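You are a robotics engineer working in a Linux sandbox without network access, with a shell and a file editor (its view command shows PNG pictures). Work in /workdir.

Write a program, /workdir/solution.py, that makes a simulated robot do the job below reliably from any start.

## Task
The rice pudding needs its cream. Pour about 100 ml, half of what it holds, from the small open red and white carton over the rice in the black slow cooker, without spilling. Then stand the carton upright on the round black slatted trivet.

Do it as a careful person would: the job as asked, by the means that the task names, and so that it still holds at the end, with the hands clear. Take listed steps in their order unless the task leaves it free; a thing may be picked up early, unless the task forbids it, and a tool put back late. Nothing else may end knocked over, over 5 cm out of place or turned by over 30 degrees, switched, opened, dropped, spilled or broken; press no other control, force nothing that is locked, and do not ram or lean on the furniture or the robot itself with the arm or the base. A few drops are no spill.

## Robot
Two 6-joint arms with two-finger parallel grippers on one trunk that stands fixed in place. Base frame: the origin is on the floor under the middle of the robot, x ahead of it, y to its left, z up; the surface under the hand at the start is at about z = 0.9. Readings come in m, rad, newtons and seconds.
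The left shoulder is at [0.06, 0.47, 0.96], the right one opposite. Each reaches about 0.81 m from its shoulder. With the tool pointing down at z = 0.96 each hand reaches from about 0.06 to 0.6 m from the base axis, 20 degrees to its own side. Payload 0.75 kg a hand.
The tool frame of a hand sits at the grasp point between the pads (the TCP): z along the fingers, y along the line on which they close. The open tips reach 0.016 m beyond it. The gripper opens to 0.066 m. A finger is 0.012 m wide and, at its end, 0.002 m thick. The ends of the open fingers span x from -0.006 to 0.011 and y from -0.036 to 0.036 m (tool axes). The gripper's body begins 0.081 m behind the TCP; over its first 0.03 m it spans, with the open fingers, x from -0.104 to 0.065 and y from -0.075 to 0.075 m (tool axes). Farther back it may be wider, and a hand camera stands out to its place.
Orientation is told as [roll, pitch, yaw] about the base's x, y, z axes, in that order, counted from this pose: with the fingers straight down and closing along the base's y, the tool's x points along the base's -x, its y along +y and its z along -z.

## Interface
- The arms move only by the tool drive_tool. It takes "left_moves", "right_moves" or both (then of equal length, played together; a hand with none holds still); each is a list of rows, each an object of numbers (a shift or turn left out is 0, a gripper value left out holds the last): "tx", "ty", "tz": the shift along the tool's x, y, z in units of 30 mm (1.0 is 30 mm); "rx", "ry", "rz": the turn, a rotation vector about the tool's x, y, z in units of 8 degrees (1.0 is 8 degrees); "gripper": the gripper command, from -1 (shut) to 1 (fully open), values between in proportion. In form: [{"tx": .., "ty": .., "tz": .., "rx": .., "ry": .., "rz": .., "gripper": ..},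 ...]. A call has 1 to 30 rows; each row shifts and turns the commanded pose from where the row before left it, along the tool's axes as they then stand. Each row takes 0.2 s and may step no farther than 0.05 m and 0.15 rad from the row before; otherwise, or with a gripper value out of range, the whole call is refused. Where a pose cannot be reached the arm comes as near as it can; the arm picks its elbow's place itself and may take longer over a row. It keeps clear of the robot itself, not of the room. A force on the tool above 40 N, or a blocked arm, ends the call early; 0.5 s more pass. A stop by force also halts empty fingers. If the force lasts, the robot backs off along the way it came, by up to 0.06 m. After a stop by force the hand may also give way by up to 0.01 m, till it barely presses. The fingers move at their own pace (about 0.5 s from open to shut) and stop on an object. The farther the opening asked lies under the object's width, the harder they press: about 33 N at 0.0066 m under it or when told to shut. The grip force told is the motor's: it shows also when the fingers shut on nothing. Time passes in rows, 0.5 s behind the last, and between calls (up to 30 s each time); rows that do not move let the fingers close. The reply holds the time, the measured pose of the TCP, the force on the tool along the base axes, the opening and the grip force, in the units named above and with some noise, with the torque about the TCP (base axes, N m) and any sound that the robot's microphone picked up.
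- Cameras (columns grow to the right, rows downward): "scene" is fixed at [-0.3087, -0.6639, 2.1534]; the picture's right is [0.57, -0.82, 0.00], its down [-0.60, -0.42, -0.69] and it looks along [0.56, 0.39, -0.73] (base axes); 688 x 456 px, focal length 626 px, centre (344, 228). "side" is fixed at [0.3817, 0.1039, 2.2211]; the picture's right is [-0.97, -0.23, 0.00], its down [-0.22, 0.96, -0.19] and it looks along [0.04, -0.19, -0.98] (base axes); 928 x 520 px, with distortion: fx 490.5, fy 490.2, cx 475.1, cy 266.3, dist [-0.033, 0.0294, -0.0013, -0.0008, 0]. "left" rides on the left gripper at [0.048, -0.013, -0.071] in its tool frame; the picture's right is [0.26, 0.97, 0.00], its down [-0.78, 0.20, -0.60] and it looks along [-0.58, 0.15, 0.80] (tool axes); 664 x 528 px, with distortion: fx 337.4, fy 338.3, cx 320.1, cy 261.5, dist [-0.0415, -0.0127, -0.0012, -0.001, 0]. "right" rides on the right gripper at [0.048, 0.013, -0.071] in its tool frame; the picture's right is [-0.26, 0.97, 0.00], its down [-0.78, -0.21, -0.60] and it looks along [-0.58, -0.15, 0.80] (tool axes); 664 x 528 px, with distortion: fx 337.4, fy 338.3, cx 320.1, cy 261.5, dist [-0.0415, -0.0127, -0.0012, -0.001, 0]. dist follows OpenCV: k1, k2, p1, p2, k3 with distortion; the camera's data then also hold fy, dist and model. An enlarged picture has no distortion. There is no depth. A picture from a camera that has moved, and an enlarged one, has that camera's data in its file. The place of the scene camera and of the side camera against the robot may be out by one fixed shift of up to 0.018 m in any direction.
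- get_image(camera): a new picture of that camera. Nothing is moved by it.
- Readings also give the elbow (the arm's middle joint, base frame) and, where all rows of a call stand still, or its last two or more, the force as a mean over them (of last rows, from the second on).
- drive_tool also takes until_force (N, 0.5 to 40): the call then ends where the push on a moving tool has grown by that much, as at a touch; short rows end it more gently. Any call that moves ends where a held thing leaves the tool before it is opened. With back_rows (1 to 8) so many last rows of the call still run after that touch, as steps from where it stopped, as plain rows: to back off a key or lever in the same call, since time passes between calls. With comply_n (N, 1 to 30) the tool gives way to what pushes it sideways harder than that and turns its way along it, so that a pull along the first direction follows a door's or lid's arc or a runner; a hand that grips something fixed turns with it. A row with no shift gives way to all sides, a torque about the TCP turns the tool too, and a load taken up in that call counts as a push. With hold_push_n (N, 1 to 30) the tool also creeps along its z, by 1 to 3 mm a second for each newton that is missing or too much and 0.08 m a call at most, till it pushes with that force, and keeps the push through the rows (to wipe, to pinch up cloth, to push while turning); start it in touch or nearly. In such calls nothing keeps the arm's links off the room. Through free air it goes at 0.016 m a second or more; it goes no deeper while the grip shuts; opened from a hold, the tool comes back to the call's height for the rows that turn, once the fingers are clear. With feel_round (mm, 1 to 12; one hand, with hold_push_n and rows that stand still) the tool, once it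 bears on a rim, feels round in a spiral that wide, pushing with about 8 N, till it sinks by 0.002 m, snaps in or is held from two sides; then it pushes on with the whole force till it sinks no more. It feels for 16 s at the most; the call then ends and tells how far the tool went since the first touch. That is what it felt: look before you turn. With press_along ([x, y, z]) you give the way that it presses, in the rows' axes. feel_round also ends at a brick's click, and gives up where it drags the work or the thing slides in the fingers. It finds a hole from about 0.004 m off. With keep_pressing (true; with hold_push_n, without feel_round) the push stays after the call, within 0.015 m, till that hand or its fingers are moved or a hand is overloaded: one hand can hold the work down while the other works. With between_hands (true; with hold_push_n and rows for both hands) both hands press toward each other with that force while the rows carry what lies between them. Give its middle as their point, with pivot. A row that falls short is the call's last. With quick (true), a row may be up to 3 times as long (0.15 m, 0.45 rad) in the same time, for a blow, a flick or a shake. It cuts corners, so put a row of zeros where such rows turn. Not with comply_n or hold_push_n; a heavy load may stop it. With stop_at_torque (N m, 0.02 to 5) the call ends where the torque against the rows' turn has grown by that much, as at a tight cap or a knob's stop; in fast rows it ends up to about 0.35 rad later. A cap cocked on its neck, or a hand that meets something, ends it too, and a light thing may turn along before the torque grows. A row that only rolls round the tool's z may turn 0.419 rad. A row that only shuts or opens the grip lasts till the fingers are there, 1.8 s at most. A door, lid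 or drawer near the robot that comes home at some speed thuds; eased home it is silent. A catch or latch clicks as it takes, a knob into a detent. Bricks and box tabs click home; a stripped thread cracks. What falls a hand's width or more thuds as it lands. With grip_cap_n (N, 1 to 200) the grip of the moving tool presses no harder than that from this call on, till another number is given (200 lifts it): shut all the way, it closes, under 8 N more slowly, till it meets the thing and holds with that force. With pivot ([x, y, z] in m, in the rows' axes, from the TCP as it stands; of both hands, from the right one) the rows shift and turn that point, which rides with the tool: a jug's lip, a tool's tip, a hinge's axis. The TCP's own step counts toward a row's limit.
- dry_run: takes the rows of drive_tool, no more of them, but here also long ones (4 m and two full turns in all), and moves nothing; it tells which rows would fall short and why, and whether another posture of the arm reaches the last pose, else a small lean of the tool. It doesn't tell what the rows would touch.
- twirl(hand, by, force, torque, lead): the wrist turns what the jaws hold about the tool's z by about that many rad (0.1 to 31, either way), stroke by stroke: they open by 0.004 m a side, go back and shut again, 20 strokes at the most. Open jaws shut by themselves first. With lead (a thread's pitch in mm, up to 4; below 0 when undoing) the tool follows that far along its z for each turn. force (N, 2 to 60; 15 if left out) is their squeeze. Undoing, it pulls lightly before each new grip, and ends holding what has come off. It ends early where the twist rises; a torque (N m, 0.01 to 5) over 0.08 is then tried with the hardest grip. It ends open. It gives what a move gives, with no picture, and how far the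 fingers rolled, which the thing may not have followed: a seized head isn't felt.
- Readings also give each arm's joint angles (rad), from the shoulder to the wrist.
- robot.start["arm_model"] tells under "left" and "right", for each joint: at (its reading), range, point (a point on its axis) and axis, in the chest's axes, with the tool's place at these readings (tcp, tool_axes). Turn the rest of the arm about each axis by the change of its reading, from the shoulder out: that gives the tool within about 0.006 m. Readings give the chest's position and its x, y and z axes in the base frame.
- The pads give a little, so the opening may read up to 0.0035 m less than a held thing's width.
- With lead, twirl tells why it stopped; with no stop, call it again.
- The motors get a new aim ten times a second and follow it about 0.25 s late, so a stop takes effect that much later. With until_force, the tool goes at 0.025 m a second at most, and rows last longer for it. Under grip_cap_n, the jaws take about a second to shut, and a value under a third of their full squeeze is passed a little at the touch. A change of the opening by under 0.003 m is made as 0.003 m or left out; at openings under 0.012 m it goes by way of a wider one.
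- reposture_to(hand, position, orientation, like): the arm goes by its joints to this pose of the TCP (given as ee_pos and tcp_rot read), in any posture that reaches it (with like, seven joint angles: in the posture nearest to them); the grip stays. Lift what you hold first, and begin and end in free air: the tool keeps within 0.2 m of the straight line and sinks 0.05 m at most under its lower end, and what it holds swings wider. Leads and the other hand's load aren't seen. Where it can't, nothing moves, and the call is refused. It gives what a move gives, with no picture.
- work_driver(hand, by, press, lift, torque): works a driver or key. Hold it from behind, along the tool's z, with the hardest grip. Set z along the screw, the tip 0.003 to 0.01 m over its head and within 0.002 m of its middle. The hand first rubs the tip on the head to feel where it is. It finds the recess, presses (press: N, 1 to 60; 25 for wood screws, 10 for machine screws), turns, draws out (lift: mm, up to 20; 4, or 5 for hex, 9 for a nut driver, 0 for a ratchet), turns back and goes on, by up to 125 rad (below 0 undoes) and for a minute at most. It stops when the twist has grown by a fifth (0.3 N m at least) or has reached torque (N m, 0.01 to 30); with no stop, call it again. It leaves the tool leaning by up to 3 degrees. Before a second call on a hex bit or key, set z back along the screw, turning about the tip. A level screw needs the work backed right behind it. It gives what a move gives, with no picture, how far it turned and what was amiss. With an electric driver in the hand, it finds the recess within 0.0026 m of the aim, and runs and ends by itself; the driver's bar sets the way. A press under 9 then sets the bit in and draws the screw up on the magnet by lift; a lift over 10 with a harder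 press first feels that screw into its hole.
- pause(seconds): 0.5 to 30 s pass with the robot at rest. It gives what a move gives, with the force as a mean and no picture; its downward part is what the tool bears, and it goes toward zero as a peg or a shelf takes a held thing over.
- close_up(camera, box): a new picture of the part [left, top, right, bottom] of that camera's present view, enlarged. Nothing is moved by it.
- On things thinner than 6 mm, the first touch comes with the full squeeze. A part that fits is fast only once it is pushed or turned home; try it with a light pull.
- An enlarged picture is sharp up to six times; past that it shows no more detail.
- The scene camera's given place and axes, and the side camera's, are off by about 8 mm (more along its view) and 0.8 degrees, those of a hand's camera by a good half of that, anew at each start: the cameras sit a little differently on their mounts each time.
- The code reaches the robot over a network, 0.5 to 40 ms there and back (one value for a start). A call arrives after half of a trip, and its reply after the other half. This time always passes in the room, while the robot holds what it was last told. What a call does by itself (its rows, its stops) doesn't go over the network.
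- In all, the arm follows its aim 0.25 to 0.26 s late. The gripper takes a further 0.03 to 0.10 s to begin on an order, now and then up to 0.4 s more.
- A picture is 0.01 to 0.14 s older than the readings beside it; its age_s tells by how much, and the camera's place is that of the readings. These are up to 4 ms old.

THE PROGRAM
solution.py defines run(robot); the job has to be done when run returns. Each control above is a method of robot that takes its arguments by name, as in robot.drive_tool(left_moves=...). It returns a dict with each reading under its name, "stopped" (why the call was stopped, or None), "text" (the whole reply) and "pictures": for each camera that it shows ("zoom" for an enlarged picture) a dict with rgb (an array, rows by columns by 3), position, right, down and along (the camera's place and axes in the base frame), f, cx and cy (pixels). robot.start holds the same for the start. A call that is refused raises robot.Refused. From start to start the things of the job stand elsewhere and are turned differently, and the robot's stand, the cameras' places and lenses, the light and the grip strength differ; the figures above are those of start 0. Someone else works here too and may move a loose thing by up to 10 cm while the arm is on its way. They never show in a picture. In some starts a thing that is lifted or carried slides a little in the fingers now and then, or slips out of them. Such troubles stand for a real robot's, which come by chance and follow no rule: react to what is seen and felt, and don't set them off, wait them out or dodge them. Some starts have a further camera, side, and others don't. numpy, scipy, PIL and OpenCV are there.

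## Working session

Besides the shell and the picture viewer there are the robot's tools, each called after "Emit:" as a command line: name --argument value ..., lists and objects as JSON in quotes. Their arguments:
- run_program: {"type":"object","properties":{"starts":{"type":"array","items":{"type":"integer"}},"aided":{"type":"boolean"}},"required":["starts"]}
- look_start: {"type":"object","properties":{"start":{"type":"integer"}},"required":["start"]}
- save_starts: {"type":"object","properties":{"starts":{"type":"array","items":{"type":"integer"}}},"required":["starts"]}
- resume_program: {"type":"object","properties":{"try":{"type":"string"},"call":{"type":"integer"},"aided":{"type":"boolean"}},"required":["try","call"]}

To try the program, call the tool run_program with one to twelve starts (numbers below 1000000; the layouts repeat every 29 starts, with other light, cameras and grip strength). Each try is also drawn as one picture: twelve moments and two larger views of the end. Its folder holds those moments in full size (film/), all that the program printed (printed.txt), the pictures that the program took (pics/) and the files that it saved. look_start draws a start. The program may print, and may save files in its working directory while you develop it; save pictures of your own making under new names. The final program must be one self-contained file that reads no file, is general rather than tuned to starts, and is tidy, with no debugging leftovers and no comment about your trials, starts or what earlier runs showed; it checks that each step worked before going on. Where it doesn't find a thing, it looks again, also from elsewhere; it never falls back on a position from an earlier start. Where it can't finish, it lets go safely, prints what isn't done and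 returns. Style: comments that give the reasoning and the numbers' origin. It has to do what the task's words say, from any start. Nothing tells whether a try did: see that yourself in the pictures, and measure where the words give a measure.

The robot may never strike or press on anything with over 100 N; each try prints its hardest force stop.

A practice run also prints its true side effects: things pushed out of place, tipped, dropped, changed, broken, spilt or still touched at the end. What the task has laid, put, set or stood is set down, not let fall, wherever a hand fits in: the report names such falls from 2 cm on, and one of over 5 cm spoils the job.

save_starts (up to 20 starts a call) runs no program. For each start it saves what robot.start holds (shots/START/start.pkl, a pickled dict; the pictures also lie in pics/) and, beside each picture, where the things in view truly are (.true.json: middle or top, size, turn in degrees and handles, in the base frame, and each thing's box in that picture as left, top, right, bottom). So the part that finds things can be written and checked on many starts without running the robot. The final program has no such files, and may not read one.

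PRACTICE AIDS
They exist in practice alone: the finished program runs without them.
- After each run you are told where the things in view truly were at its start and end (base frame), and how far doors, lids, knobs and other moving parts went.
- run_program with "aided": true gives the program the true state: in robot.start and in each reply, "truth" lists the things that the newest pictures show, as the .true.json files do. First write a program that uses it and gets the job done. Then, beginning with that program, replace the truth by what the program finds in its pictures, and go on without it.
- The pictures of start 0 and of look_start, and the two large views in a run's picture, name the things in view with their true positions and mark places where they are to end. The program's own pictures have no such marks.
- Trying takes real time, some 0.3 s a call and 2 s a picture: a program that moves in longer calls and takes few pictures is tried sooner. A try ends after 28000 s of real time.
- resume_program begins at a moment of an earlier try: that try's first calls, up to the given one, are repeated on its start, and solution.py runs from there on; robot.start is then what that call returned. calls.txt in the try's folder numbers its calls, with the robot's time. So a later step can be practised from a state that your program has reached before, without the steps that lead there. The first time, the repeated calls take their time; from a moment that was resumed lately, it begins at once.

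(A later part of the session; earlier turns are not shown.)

Emit:
run_program --starts '[6011,6008,2018,2010,7001,7002,7003,7004,7005,7006]'

```text
start 6011: the program ran to its end; ended at 255 s after 135 calls; force stops 0; side effects: cream carton tipped; spilled 86 ml or g; cream carton is still touched; something was spilt; picture: runs/057_start6011/film.png
truly, at the start (base frame, m): heavy cream carton middle [0.39, -0.05, 0.966], turned -90.0 degrees; stoneware crock middle [0.75, -0.35, 1.008], turned -90.0 degrees; trivet middle [0.353, 0.205, 0.909], turned -81.0 degrees; lid middle [0.33, -0.25, 0.905], turned -90.0 degrees; stoneware jug middle [0.62, -0.556, 0.993], turned 94.0 degrees; measuring cup middle [0.62, 0.54, 0.926], turned -15.0 degrees; slow cooker dial middle [0.603, -0.35, 0.943], turned to 0.0 degrees (shut 0.0, open 180.0); cinnamon sugar jar middle [0.594, -0.23, 0.981], turned -90.0 degrees; spoon middle [0.61, 0.42, 0.909], turned 10.0 degrees; top drawer middle [0.495, 0.475, 0.778], slid to 0.0 (shut 0.0, open 0.465)
truly, at the end (base frame, m): heavy cream carton middle [0.454, -0.228, 1.16], turned -99.0 degrees; stoneware crock middle [0.75, -0.35, 1.008], turned -90.0 degrees; trivet middle [0.353, 0.205, 0.909], turned -81.0 degrees; cinnamon sugar jar middle [0.594, -0.23, 0.981], turned -90.0 degrees; lid middle [0.33, -0.25, 0.905], turned -90.0 degrees; salt shaker middle [0.566, -0.094, 0.935], turned -90.0 degrees; wooden spoon middle [0.703, -0.29, 1.042], turned -5.0 degrees; slow cooker dial middle [0.603, -0.35, 0.943], turned to 0.0 degrees (shut 0.0, open 180.0); mesh strainer middle [0.57, 0.059, 1.018], turned -38.0 degrees; mixing bowl middle [0.611, 0.026, 0.974], turned -90.0 degrees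; measuring cup middle [0.62, 0.54, 0.926], turned -15.0 degrees; cork stopper middle [0.747, -0.061, 0.974], turned -60.0 degrees; slow cooker middle [0.749, -0.35, 0.983], turned -90.0 degrees; spoon middle [0.61, 0.42, 0.909], turned 10.0 degrees; top drawer middle [0.495, 0.475, 0.778], slid to 0.0 (shut 0.0, open 0.465); stoneware jug middle [0.62, -0.556, 0.993], turned 94.0 degrees
truly, parts that move: slow cooker dial turns from 0 (shut) to 180 (open) degrees: 0 at the start, 0 to 0 on the way, 0 at the end; top drawer slides from 0 (shut) to 465 (open) mm: 0 at the start, 0 to 0 on the way, 0 at the end; clear jar wire bail turns from 0 (shut) to 104 (open) degrees: 104 at the start, 104 to 104 on the way, 104 at the end; gingerbread paper tag turns from 0 (shut) to 110 (open) degrees: -0 at the start, -0 to -0 on the way, -0 at the end
While pouring the cream: the carton has slid in the right hand.
Done.

start 6008: the program ran to its end; ended at 219 s after 119 calls; force stops 0; side effects: cream carton tipped; spilled 94 ml or g; cream carton is still touched; something was spilt; picture: runs/057_start6008/film.png
truly, at the start (base frame, m): heavy cream carton middle [0.39, -0.05, 0.966], turned -90.0 degrees; stoneware crock middle [0.75, -0.35, 1.008], turned -90.0 degrees; trivet middle [0.352, 0.137, 0.909], turned -164.0 degrees; lid middle [0.33, -0.25, 0.905], turned -90.0 degrees; stoneware jug middle [0.62, -0.556, 0.993], turned 94.0 degrees; measuring cup middle [0.62, 0.54, 0.926], turned -15.0 degrees; slow cooker dial middle [0.603, -0.35, 0.943], turned to 0.0 degrees (shut 0.0, open 180.0); spoon middle [0.61, 0.42, 0.909], turned 10.0 degrees; cinnamon sugar jar middle [0.594, -0.23, 0.981], turned -90.0 degrees; top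 drawer middle [0.495, 0.475, 0.778], slid to 0.0 (shut 0.0, open 0.465)
truly, at the end (base frame, m): heavy cream carton middle [0.458, -0.223, 1.157], turned -105.0 degrees; stoneware crock middle [0.75, -0.35, 1.008], turned -90.0 degrees; trivet middle [0.352, 0.137, 0.909], turned -164.0 degrees; cinnamon sugar jar middle [0.594, -0.23, 0.981], turned -90.0 degrees; lid middle [0.33, -0.25, 0.905], turned -90.0 degrees; salt shaker middle [0.566, -0.094, 0.935], turned -90.0 degrees; wooden spoon middle [0.703, -0.29, 1.042], turned -5.0 degrees; slow cooker dial middle [0.603, -0.35, 0.943], turned to 0.0 degrees (shut 0.0, open 180.0); mesh strainer middle [0.57, 0.059, 1.018], turned -38.0 degrees; mixing bowl middle [0.611, 0.026, 0.974], turned -90.0 degrees; measuring cup middle [0.62, 0.54, 0.926], turned -15.0 degrees; cork stopper middle [0.747, -0.061, 0.974], turned -60.0 degrees; slow cooker middle [0.749, -0.35, 0.983], turned -90.0 degrees; spoon middle [0.61, 0.42, 0.909], turned 10.0 degrees; top drawer middle [0.495, 0.475, 0.778], slid to 0.0 (shut 0.0, open 0.465); spice jar middle [0.747, -0.061, 0.937], turned -60.0 degrees
truly, parts that move: slow cooker dial turns from 0 (shut) to 180 (open) degrees: 0 at the start, 0 to 0 on the way, 0 at the end; top drawer slides from 0 (shut) to 465 (open) mm: 0 at the start, 0 to 0 on the way, 0 at the end; clear jar wire bail turns from 0 (shut) to 104 (open) degrees: 104 at the start, 104 to 104 on the way, 104 at the end
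While pouring the cream: the carton has slid in the right hand.
Done.

start 2018: the program ran to its end; ended at 187 s after 95 calls; force stops 0; side effects: cream carton tipped; spilled 97 ml or g; cream carton is still touched; something was spilt; picture: runs/057_start2018/film.png
truly, at the start (base frame, m): heavy cream carton middle [0.39, -0.05, 0.966], turned -90.0 degrees; stoneware crock middle [0.75, -0.35, 1.008], turned -90.0 degrees; trivet middle [0.354, 0.132, 0.909], turned -22.0 degrees; lid middle [0.33, -0.25, 0.905], turned -90.0 degrees; stoneware jug middle [0.62, -0.556, 0.993], turned 94.0 degrees; measuring cup middle [0.62, 0.54, 0.926], turned -15.0 degrees; slow cooker dial middle [0.603, -0.35, 0.943], turned to 0.0 degrees (shut 0.0, open 180.0); cinnamon sugar jar middle [0.594, -0.23, 0.981], turned -90.0 degrees; spoon middle [0.61, 0.42, 0.909], turned 10.0 degrees; top drawer middle [0.495, 0.475, 0.778], slid to 0.0 (shut 0.0, open 0.465)
truly, at the end (base frame, m): heavy cream carton middle [0.449, -0.239, 1.162], turned -108.0 degrees; stoneware crock middle [0.75, -0.35, 1.008], turned -90.0 degrees; trivet middle [0.354, 0.132, 0.909], turned -22.0 degrees; cinnamon sugar jar middle [0.594, -0.23, 0.981], turned -90.0 degrees; lid middle [0.33, -0.25, 0.905], turned -90.0 degrees; wooden spoon middle [0.703, -0.29, 1.042], turned -5.0 degrees; salt shaker middle [0.566, -0.094, 0.935], turned -90.0 degrees; slow cooker dial middle [0.603, -0.35, 0.943], turned to 0.0 degrees (shut 0.0, open 180.0); mesh strainer middle [0.57, 0.059, 1.018], turned -38.0 degrees; mixing bowl middle [0.611, 0.026, 0.974], turned -90.0 degrees; measuring cup middle [0.62, 0.54, 0.926], turned -15.0 degrees; slow cooker middle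 [0.749, -0.35, 0.983], turned -90.0 degrees; cork stopper middle [0.747, -0.061, 0.974], turned -60.0 degrees; stoneware jug middle [0.62, -0.556, 0.993], turned 94.0 degrees; spoon middle [0.61, 0.42, 0.909], turned 10.0 degrees; top drawer middle [0.495, 0.475, 0.778], slid to 0.0 (shut 0.0, open 0.465)
truly, parts that move: slow cooker dial turns from 0 (shut) to 180 (open) degrees: 0 at the start, 0 to 0 on the way, 0 at the end; top drawer slides from 0 (shut) to 465 (open) mm: 0 at the start, 0 to 0 on the way, 0 at the end; clear jar wire bail turns from 0 (shut) to 104 (open) degrees: 104 at the start, 104 to 104 on the way, 104 at the end
Done.

start 2010: the program ran to its end; ended at 185 s after 93 calls; force stops 0; side effects: cream carton tipped; spilled 103 ml or g; cream carton is still touched; something was spilt; picture: runs/057_start2010/film.png
truly, at the start (base frame, m): heavy cream carton middle [0.39, 0.0, 0.966], turned -90.0 degrees; stoneware crock middle [0.75, -0.3, 1.008], turned -90.0 degrees; trivet middle [0.341, 0.255, 0.909], turned -104.0 degrees; stoneware jug middle [0.62, -0.506, 0.993], turned 94.0 degrees; lid middle [0.33, -0.2, 0.905], turned -90.0 degrees; measuring cup middle [0.62, 0.59, 0.926], turned -15.0 degrees; slow cooker dial middle [0.603, -0.3, 0.943], turned to 0.0 degrees (shut 0.0, open 180.0); spoon middle [0.61, 0.47, 0.909], turned 10.0 degrees; top drawer middle [0.495, 0.525, 0.778], slid to 0.0 (shut 0.0, open 0.465)
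truly, at the end (base frame, m): heavy cream carton middle [0.438, -0.22, 1.164], turned -105.0 degrees; stoneware crock middle [0.75, -0.3, 1.008], turned -90.0 degrees; trivet middle [0.341, 0.255, 0.909], turned -104.0 degrees; cinnamon sugar jar middle [0.594, -0.18, 0.981], turned -90.0 degrees; lid middle [0.33, -0.2, 0.905], turned -90.0 degrees; slow cooker dial middle [0.603, -0.3, 0.943], turned to 0.0 degrees (shut 0.0, open 180.0); wooden spoon middle [0.703, -0.24, 1.042], turned -5.0 degrees; salt shaker middle [0.566, -0.044, 0.935], turned -90.0 degrees; mesh strainer middle [0.57, 0.109, 1.018], turned -38.0 degrees; measuring cup middle [0.62, 0.59, 0.926], turned -15.0 degrees; mixing bowl middle [0.611, 0.076, 0.974], turned -90.0 degrees; stoneware jug middle [0.62, -0.506, 0.993], turned 94.0 degrees; slow cooker middle [0.749, -0.3, 0.983], turned -90.0 degrees; spoon middle [0.61, 0.47, 0.909], turned 10.0 degrees; top drawer middle [0.495, 0.525, 0.778], slid to 0.0 (shut 0.0, open 0.465)
truly, parts that move: slow cooker dial turns from 0 (shut) to 180 (open) degrees: 0 at the start, 0 to 0 on the way, 0 at the end; top drawer slides from 0 (shut) to 465 (open) mm: 0 at the start, 0 to 0 on the way, 0 at the end; clear jar wire bail turns from 0 (shut) to 104 (open) degrees: 104 at the start, 104 to 104 on the way, 104 at the end
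Done.

start 7001: the program ran to its end; ended at 251 s after 134 calls; force stops 0; side effects: cream carton tipped; spilled 93 ml or g; cream carton is still touched; something was spilt; picture: runs/057_start7001/film.png
truly, at the start (base frame, m): heavy cream carton middle [0.39, -0.15, 0.966], turned -90.0 degrees; stoneware crock middle [0.75, -0.45, 1.008], turned -90.0 degrees; trivet middle [0.325, 0.168, 0.909], turned 0.0 degrees; lid middle [0.33, -0.35, 0.905], turned -90.0 degrees; slow cooker dial middle [0.603, -0.45, 0.943], turned to 0.0 degrees (shut 0.0, open 180.0); measuring cup middle [0.62, 0.44, 0.926], turned -15.0 degrees; cinnamon sugar jar middle [0.594, -0.33, 0.981], turned -90.0 degrees; stoneware jug middle [0.62, -0.656, 0.993], turned 94.0 degrees; sponge middle [0.6, 0.61, 0.916]; wooden spoon middle [0.702, -0.39, 1.042], turned -5.0 degrees; top drawer middle [0.495, 0.375, 0.778], slid to 0.0 (shut 0.0, open 0.465); salt shaker middle [0.566, -0.194, 0.935], turned -90.0 degrees; spoon middle [0.61, 0.32, 0.909], turned 10.0 degrees
truly, at the end (base frame, m): heavy cream carton middle [0.467, -0.228, 1.155], turned -97.0 degrees; stoneware crock middle [0.75, -0.45, 1.008], turned -90.0 degrees; trivet middle [0.325, 0.168, 0.909], turned 0.0 degrees; mesh strainer middle [0.57, -0.041, 1.018], turned -38.0 degrees; cinnamon sugar jar middle [0.594, -0.33, 0.981], turned -90.0 degrees; mixing bowl middle [0.611, -0.074, 0.974], turned -90.0 degrees; lid middle [0.33, -0.35, 0.905], turned -90.0 degrees; wooden spoon middle [0.703, -0.39, 1.042], turned -5.0 degrees; slow cooker dial middle [0.603, -0.45, 0.943], turned to 0.0 degrees (shut 0.0, open 180.0); measuring cup middle [0.62, 0.44, 0.926], turned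 -15.0 degrees; cork stopper middle [0.747, -0.161, 0.974], turned -60.0 degrees; spice jar middle [0.747, -0.161, 0.937], turned -60.0 degrees; sponge middle [0.6, 0.61, 0.916]; syrup bottle middle [0.816, -0.151, 1.014], turned -125.0 degrees; top drawer middle [0.495, 0.375, 0.778], slid to 0.0 (shut 0.0, open 0.465); slow cooker middle [0.749, -0.45, 0.983], turned -90.0 degrees
truly, parts that move: slow cooker dial turns from 0 (shut) to 180 (open) degrees: 0 at the start, 0 to 0 on the way, 0 at the end; top drawer slides from 0 (shut) to 465 (open) mm: 0 at the start, 0 to 0 on the way, 0 at the end; clear jar wire bail turns from 0 (shut) to 104 (open) degrees: 104 at the start, 104 to 104 on the way, 104 at the end
While pouring the cream: the carton has slid in the right hand.
Done.

start 7002: the program ran to its end; ended at 186 s after 93 calls; force stops 0; side effects: cream carton tipped; spilled 99 ml or g; cream carton is still touched; something was spilt; picture: runs/057_start7002/film.png
truly, at the start (base frame, m): heavy cream carton middle [0.39, -0.05, 0.966], turned -90.0 degrees; stoneware crock middle [0.75, -0.35, 1.008], turned -90.0 degrees; trivet middle [0.354, 0.103, 0.909], turned 1.0 degrees; lid middle [0.33, -0.25, 0.905], turned -90.0 degrees; stoneware jug middle [0.62, -0.556, 0.993], turned 94.0 degrees; measuring cup middle [0.62, 0.54, 0.926], turned -15.0 degrees; slow cooker dial middle [0.603, -0.35, 0.943], turned to 0.0 degrees (shut 0.0, open 180.0); cinnamon sugar jar middle [0.594, -0.23, 0.981], turned -90.0 degrees; spoon middle [0.61, 0.42, 0.909], turned 10.0 degrees; top drawer middle [0.495, 0.475, 0.778], slid to 0.0 (shut 0.0, open 0.465)
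truly, at the end (base frame, m): heavy cream carton middle [0.44, -0.219, 1.162], turned -105.0 degrees; stoneware crock middle [0.75, -0.35, 1.008], turned -90.0 degrees; trivet middle [0.354, 0.103, 0.909], turned 1.0 degrees; cinnamon sugar jar middle [0.594, -0.23, 0.981], turned -90.0 degrees; lid middle [0.33, -0.25, 0.905], turned -90.0 degrees; salt shaker middle [0.566, -0.094, 0.935], turned -90.0 degrees; wooden spoon middle [0.703, -0.29, 1.042], turned -5.0 degrees; slow cooker dial middle [0.603, -0.35, 0.943], turned to 0.0 degrees (shut 0.0, open 180.0); mesh strainer middle [0.57, 0.059, 1.018], turned -38.0 degrees; mixing bowl middle [0.611, 0.026, 0.974], turned -90.0 degrees; measuring cup middle [0.62, 0.54, 0.926], turned -15.0 degrees; cork stopper middle [0.747, -0.061, 0.974], turned -60.0 degrees; slow cooker middle [0.749, -0.35, 0.983], turned -90.0 degrees; spoon middle [0.61, 0.42, 0.909], turned 10.0 degrees; top drawer middle [0.495, 0.475, 0.778], slid to 0.0 (shut 0.0, open 0.465); spice jar middle [0.747, -0.061, 0.937], turned -60.0 degrees
truly, parts that move: slow cooker dial turns from 0 (shut) to 180 (open) degrees: 0 at the start, 0 to 0 on the way, 0 at the end; top drawer slides from 0 (shut) to 465 (open) mm: 0 at the start, 0 to 0 on the way, 0 at the end; clear jar wire bail turns from 0 (shut) to 104 (open) degrees: 104 at the start, 104 to 104 on the way, 104 at the end
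Done.

start 7003: the program ran to its end; ended at 185 s after 95 calls; force stops 0; side effects: cream carton tipped; spilled 94 ml or g; cream carton is still touched; something was spilt; picture: runs/057_start7003/film.png
truly, at the start (base frame, m): heavy cream carton middle [0.39, -0.05, 0.966], turned -90.0 degrees; stoneware crock middle [0.75, -0.35, 1.008], turned -90.0 degrees; trivet middle [0.353, 0.283, 0.909], turned 115.0 degrees; lid middle [0.33, -0.25, 0.905], turned -90.0 degrees; stoneware jug middle [0.62, -0.556, 0.993], turned 94.0 degrees; measuring cup middle [0.62, 0.54, 0.926], turned -15.0 degrees; slow cooker dial middle [0.603, -0.35, 0.943], turned to 0.0 degrees (shut 0.0, open 180.0); cinnamon sugar jar middle [0.594, -0.23, 0.981], turned -90.0 degrees; spoon middle [0.61, 0.42, 0.909], turned 10.0 degrees; top drawer middle [0.495, 0.475, 0.778], slid to 0.0 (shut 0.0, open 0.465)
truly, at the end (base frame, m): heavy cream carton middle [0.449, -0.226, 1.157], turned -102.0 degrees; stoneware crock middle [0.75, -0.35, 1.008], turned -90.0 degrees; trivet middle [0.353, 0.283, 0.909], turned 115.0 degrees; cinnamon sugar jar middle [0.594, -0.23, 0.981], turned -90.0 degrees; lid middle [0.33, -0.25, 0.905], turned -90.0 degrees; salt shaker middle [0.566, -0.094, 0.935], turned -90.0 degrees; wooden spoon middle [0.703, -0.29, 1.042], turned -5.0 degrees; slow cooker dial middle [0.603, -0.35, 0.943], turned to 0.0 degrees (shut 0.0, open 180.0); mesh strainer middle [0.57, 0.059, 1.018], turned -38.0 degrees; mixing bowl middle [0.611, 0.026, 0.974], turned -90.0 degrees; measuring cup middle [0.62, 0.54, 0.926], turned -15.0 degrees; cork stopper middle [0.747, -0.061, 0.974], turned -60.0 degrees; slow cooker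 middle [0.749, -0.35, 0.983], turned -90.0 degrees; spoon middle [0.61, 0.42, 0.909], turned 10.0 degrees; top drawer middle [0.495, 0.475, 0.778], slid to 0.0 (shut 0.0, open 0.465); stoneware jug middle [0.62, -0.556, 0.993], turned 94.0 degrees
truly, parts that move: slow cooker dial turns from 0 (shut) to 180 (open) degrees: 0 at the start, 0 to 0 on the way, 0 at the end; top drawer slides from 0 (shut) to 465 (open) mm: 0 at the start, 0 to 0 on the way, 0 at the end; clear jar wire bail turns from 0 (shut) to 104 (open) degrees: 104 at the start, 104 to 104 on the way, 104 at the end
Done.

start 7004: the program ran to its end; ended at 186 s after 93 calls; force stops 0; side effects: cream carton tipped; spilled 99 ml or g; cream carton is still touched; something was spilt; picture: runs/057_start7004/film.png
truly, at the start (base frame, m): heavy cream carton middle [0.39, -0.05, 0.966], turned -90.0 degrees; stoneware crock middle [0.75, -0.35, 1.008], turned -90.0 degrees; trivet middle [0.348, 0.213, 0.909], turned 157.0 degrees; lid middle [0.33, -0.25, 0.905], turned -90.0 degrees; stoneware jug middle [0.62, -0.556, 0.993], turned 94.0 degrees; measuring cup middle [0.62, 0.54, 0.926], turned -15.0 degrees; slow cooker dial middle [0.603, -0.35, 0.943], turned to 0.0 degrees (shut 0.0, open 180.0); cinnamon sugar jar middle [0.594, -0.23, 0.981], turned -90.0 degrees; spoon middle [0.61, 0.42, 0.909], turned 10.0 degrees; top drawer middle [0.495, 0.475, 0.778], slid to 0.0 (shut 0.0, open 0.465)
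truly, at the end (base frame, m): heavy cream carton middle [0.452, -0.226, 1.161], turned -106.0 degrees; stoneware crock middle [0.75, -0.35, 1.008], turned -90.0 degrees; trivet middle [0.348, 0.213, 0.909], turned 157.0 degrees; cinnamon sugar jar middle [0.594, -0.23, 0.981], turned -90.0 degrees; lid middle [0.33, -0.25, 0.905], turned -90.0 degrees; salt shaker middle [0.566, -0.094, 0.935], turned -90.0 degrees; wooden spoon middle [0.703, -0.29, 1.042], turned -5.0 degrees; slow cooker dial middle [0.603, -0.35, 0.943], turned to 0.0 degrees (shut 0.0, open 180.0); mesh strainer middle [0.57, 0.059, 1.018], turned -38.0 degrees; mixing bowl middle [0.611, 0.026, 0.974], turned -90.0 degrees; measuring cup middle [0.62, 0.54, 0.926], turned -15.0 degrees; cork stopper middle [0.747, -0.061, 0.974], turned -60.0 degrees; slow cooker middle [0.749, -0.35, 0.983], turned -90.0 degrees; spoon middle [0.61, 0.42, 0.909], turned 10.0 degrees; top drawer middle [0.495, 0.475, 0.778], slid to 0.0 (shut 0.0, open 0.465); spice jar middle [0.747, -0.061, 0.937], turned -60.0 degrees
truly, parts that move: slow cooker dial turns from 0 (shut) to 180 (open) degrees: 0 at the start, 0 to 0 on the way, 0 at the end; top drawer slides from 0 (shut) to 465 (open) mm: 0 at the start, 0 to 0 on the way, 0 at the end; clear jar wire bail turns from 0 (shut) to 104 (open) degrees: 104 at the start, 104 to 104 on the way, 104 at the end
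Done.

start 7005: the program ran to its end; ended at 222 s after 116 calls; force stops 0; side effects: cream carton tipped; spilled 102 ml or g; cream carton is still touched; something was spilt; picture: runs/057_start7005/film.png
truly, at the start (base frame, m): heavy cream carton middle [0.39, -0.05, 0.966], turned -90.0 degrees; stoneware crock middle [0.75, -0.35, 1.008], turned -90.0 degrees; trivet middle [0.338, 0.202, 0.909], turned 168.0 degrees; lid middle [0.33, -0.25, 0.905], turned -90.0 degrees; stoneware jug middle [0.62, -0.556, 0.993], turned 94.0 degrees; measuring cup middle [0.62, 0.54, 0.926], turned -15.0 degrees; slow cooker dial middle [0.603, -0.35, 0.943], turned to 0.0 degrees (shut 0.0, open 180.0); cinnamon sugar jar middle [0.594, -0.23, 0.981], turned -90.0 degrees; spoon middle [0.61, 0.42, 0.909], turned 10.0 degrees; top drawer middle [0.495, 0.475, 0.778], slid to 0.0 (shut 0.0, open 0.465)
truly, at the end (base frame, m): heavy cream carton middle [0.457, -0.23, 1.161], turned -102.0 degrees; stoneware crock middle [0.75, -0.35, 1.008], turned -90.0 degrees; trivet middle [0.338, 0.202, 0.909], turned 168.0 degrees; cinnamon sugar jar middle [0.594, -0.23, 0.981], turned -90.0 degrees; lid middle [0.33, -0.25, 0.905], turned -90.0 degrees; wooden spoon middle [0.703, -0.29, 1.042], turned -5.0 degrees; salt shaker middle [0.566, -0.094, 0.935], turned -90.0 degrees; slow cooker dial middle [0.603, -0.35, 0.943], turned to 0.0 degrees (shut 0.0, open 180.0); mesh strainer middle [0.57, 0.059, 1.018], turned -38.0 degrees; mixing bowl middle [0.611, 0.026, 0.974], turned -90.0 degrees; measuring cup middle [0.62, 0.54, 0.926], turned -15.0 degrees; cork stopper middle [0.747, -0.061, 0.974], turned -60.0 degrees; slow cooker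 middle [0.749, -0.35, 0.983], turned -90.0 degrees; spoon middle [0.61, 0.42, 0.909], turned 10.0 degrees; top drawer middle [0.495, 0.475, 0.778], slid to 0.0 (shut 0.0, open 0.465); stoneware jug middle [0.62, -0.556, 0.993], turned 94.0 degrees
truly, parts that move: slow cooker dial turns from 0 (shut) to 180 (open) degrees: 0 at the start, 0 to 0 on the way, 0 at the end; top drawer slides from 0 (shut) to 465 (open) mm: 0 at the start, 0 to 0 on the way, 0 at the end; clear jar wire bail turns from 0 (shut) to 104 (open) degrees: 104 at the start, 104 to 104 on the way, 104 at the end
While pouring the cream: the right arm stopped: stopped in row 3 (right hand): the held thing left the tool; the commanded pose is now the measured one.
While clearing the hands: the carton is not in the right hand.
Done.

start 7006: the program ran to its end; ended at 186 s after 95 calls; force stops 0; side effects: cream carton tipped; spilled 92 ml or g; cream carton is still touched; something was spilt; picture: runs/057_start7006/film.png
truly, at the start (base frame, m): heavy cream carton middle [0.39, -0.05, 0.966], turned -90.0 degrees; stoneware crock middle [0.75, -0.35, 1.008], turned -90.0 degrees; trivet middle [0.354, 0.132, 0.909], turned -22.0 degrees; lid middle [0.33, -0.25, 0.905], turned -90.0 degrees; stoneware jug middle [0.62, -0.556, 0.993], turned 94.0 degrees; measuring cup middle [0.62, 0.54, 0.926], turned -15.0 degrees; slow cooker dial middle [0.603, -0.35, 0.943], turned to 0.0 degrees (shut 0.0, open 180.0); cinnamon sugar jar middle [0.594, -0.23, 0.981], turned -90.0 degrees; spoon middle [0.61, 0.42, 0.909], turned 10.0 degrees; top drawer middle [0.495, 0.475, 0.778], slid to 0.0 (shut 0.0, open 0.465)
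truly, at the end (base frame, m): heavy cream carton middle [0.448, -0.239, 1.165], turned -107.0 degrees; stoneware crock middle [0.75, -0.35, 1.008], turned -90.0 degrees; trivet middle [0.354, 0.132, 0.909], turned -22.0 degrees; cinnamon sugar jar middle [0.594, -0.23, 0.981], turned -90.0 degrees; lid middle [0.33, -0.25, 0.905], turned -90.0 degrees; wooden spoon middle [0.703, -0.29, 1.042], turned -5.0 degrees; salt shaker middle [0.566, -0.094, 0.935], turned -90.0 degrees; slow cooker dial middle [0.603, -0.35, 0.943], turned to 0.0 degrees (shut 0.0, open 180.0); mesh strainer middle [0.57, 0.059, 1.018], turned -38.0 degrees; mixing bowl middle [0.611, 0.026, 0.974], turned -90.0 degrees; measuring cup middle [0.62, 0.54, 0.926], turned -15.0 degrees; slow cooker middle [0.749, -0.35, 0.983], turned -90.0 degrees; cork stopper middle [0.747, -0.061, 0.974], turned -60.0 degrees; stoneware jug middle [0.62, -0.556, 0.993], turned 94.0 degrees; spoon middle [0.61, 0.42, 0.909], turned 10.0 degrees; top drawer middle [0.495, 0.475, 0.778], slid to 0.0 (shut 0.0, open 0.465)
truly, parts that move: slow cooker dial turns from 0 (shut) to 180 (open) degrees: 0 at the start, 0 to 0 on the way, 0 at the end; top drawer slides from 0 (shut) to 465 (open) mm: 0 at the start, 0 to 0 on the way, 0 at the end; clear jar wire bail turns from 0 (shut) to 104 (open) degrees: 104 at the start, 104 to 104 on the way, 104 at the end
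Done.
```

```bash
cd /workdir && cp dev/final_v9.py solution.py && grep -c "_dump\|harness\|pickle" solution.py; python -m py_compile solution.py && echo ok; for s in 6011 6008 2018 2010 7001 7002 7003 7004 7005 7006; do echo -n "$s: "; grep "tip_till" runs/057_start$s/log.txt | tr '\n' ' '; grep " wet" runs/057_start$s/log.txt | awk '{printf "%s ", $2}'; echo; done; ls runs | grep -c start80
```

```text
0
ok
6011:        tip_till_it_runs 83.586 0.0 0.0 0.0 0.0 0.0 0.0 0.0 0.0 0.0 0.0 8.75 88.25 75.0 
6008:        tip_till_it_runs 82.25 0.0 0.0 0.0 1.0 1.5 1.5 0.0 0.0 1.0 14.5 50.5 107.0 
2018:        tip_till_it_runs 82.979 0.0 0.0 0.0 0.0 0.0 0.0 0.0 0.0 0.0 0.0 13.75 71.5 
2010:        tip_till_it_runs 81.4 0.0 0.0 0.0 0.0 0.0 0.0 0.0 0.0 12.75 10.75 35.75 
7001:        tip_till_it_runs 82.285 0.0 0.0 0.0 0.0 0.0 0.0 0.0 0.0 0.0 27.5 26.25 70.25 
7002:        tip_till_it_runs 82.05 0.0 0.0 0.0 1.0 1.5 0.0 0.0 0.0 0.0 29.0 66.0 105.0 
7003:        tip_till_it_runs 82.894 0.0 0.0 0.0 0.0 0.0 0.0 0.0 0.0 1.0 7.0 61.5 69.5 
7004:        tip_till_it_runs 81.875 0.0 0.0 0.0 0.0 0.0 0.0 0.0 0.0 0.0 38.75 80.5 
7005:        tip_till_it_runs 82.25 0.0 0.0 1.0 1.0 0.0 0.0 0.0 0.0 0.0 11.75 11.0 104.25 
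7006:        tip_till_it_runs 83.289 0.0 0.0 0.0 0.0 0.0 0.0 0.0 0.0 0.0 0.0 16.0 50.75 66.5 
0
```

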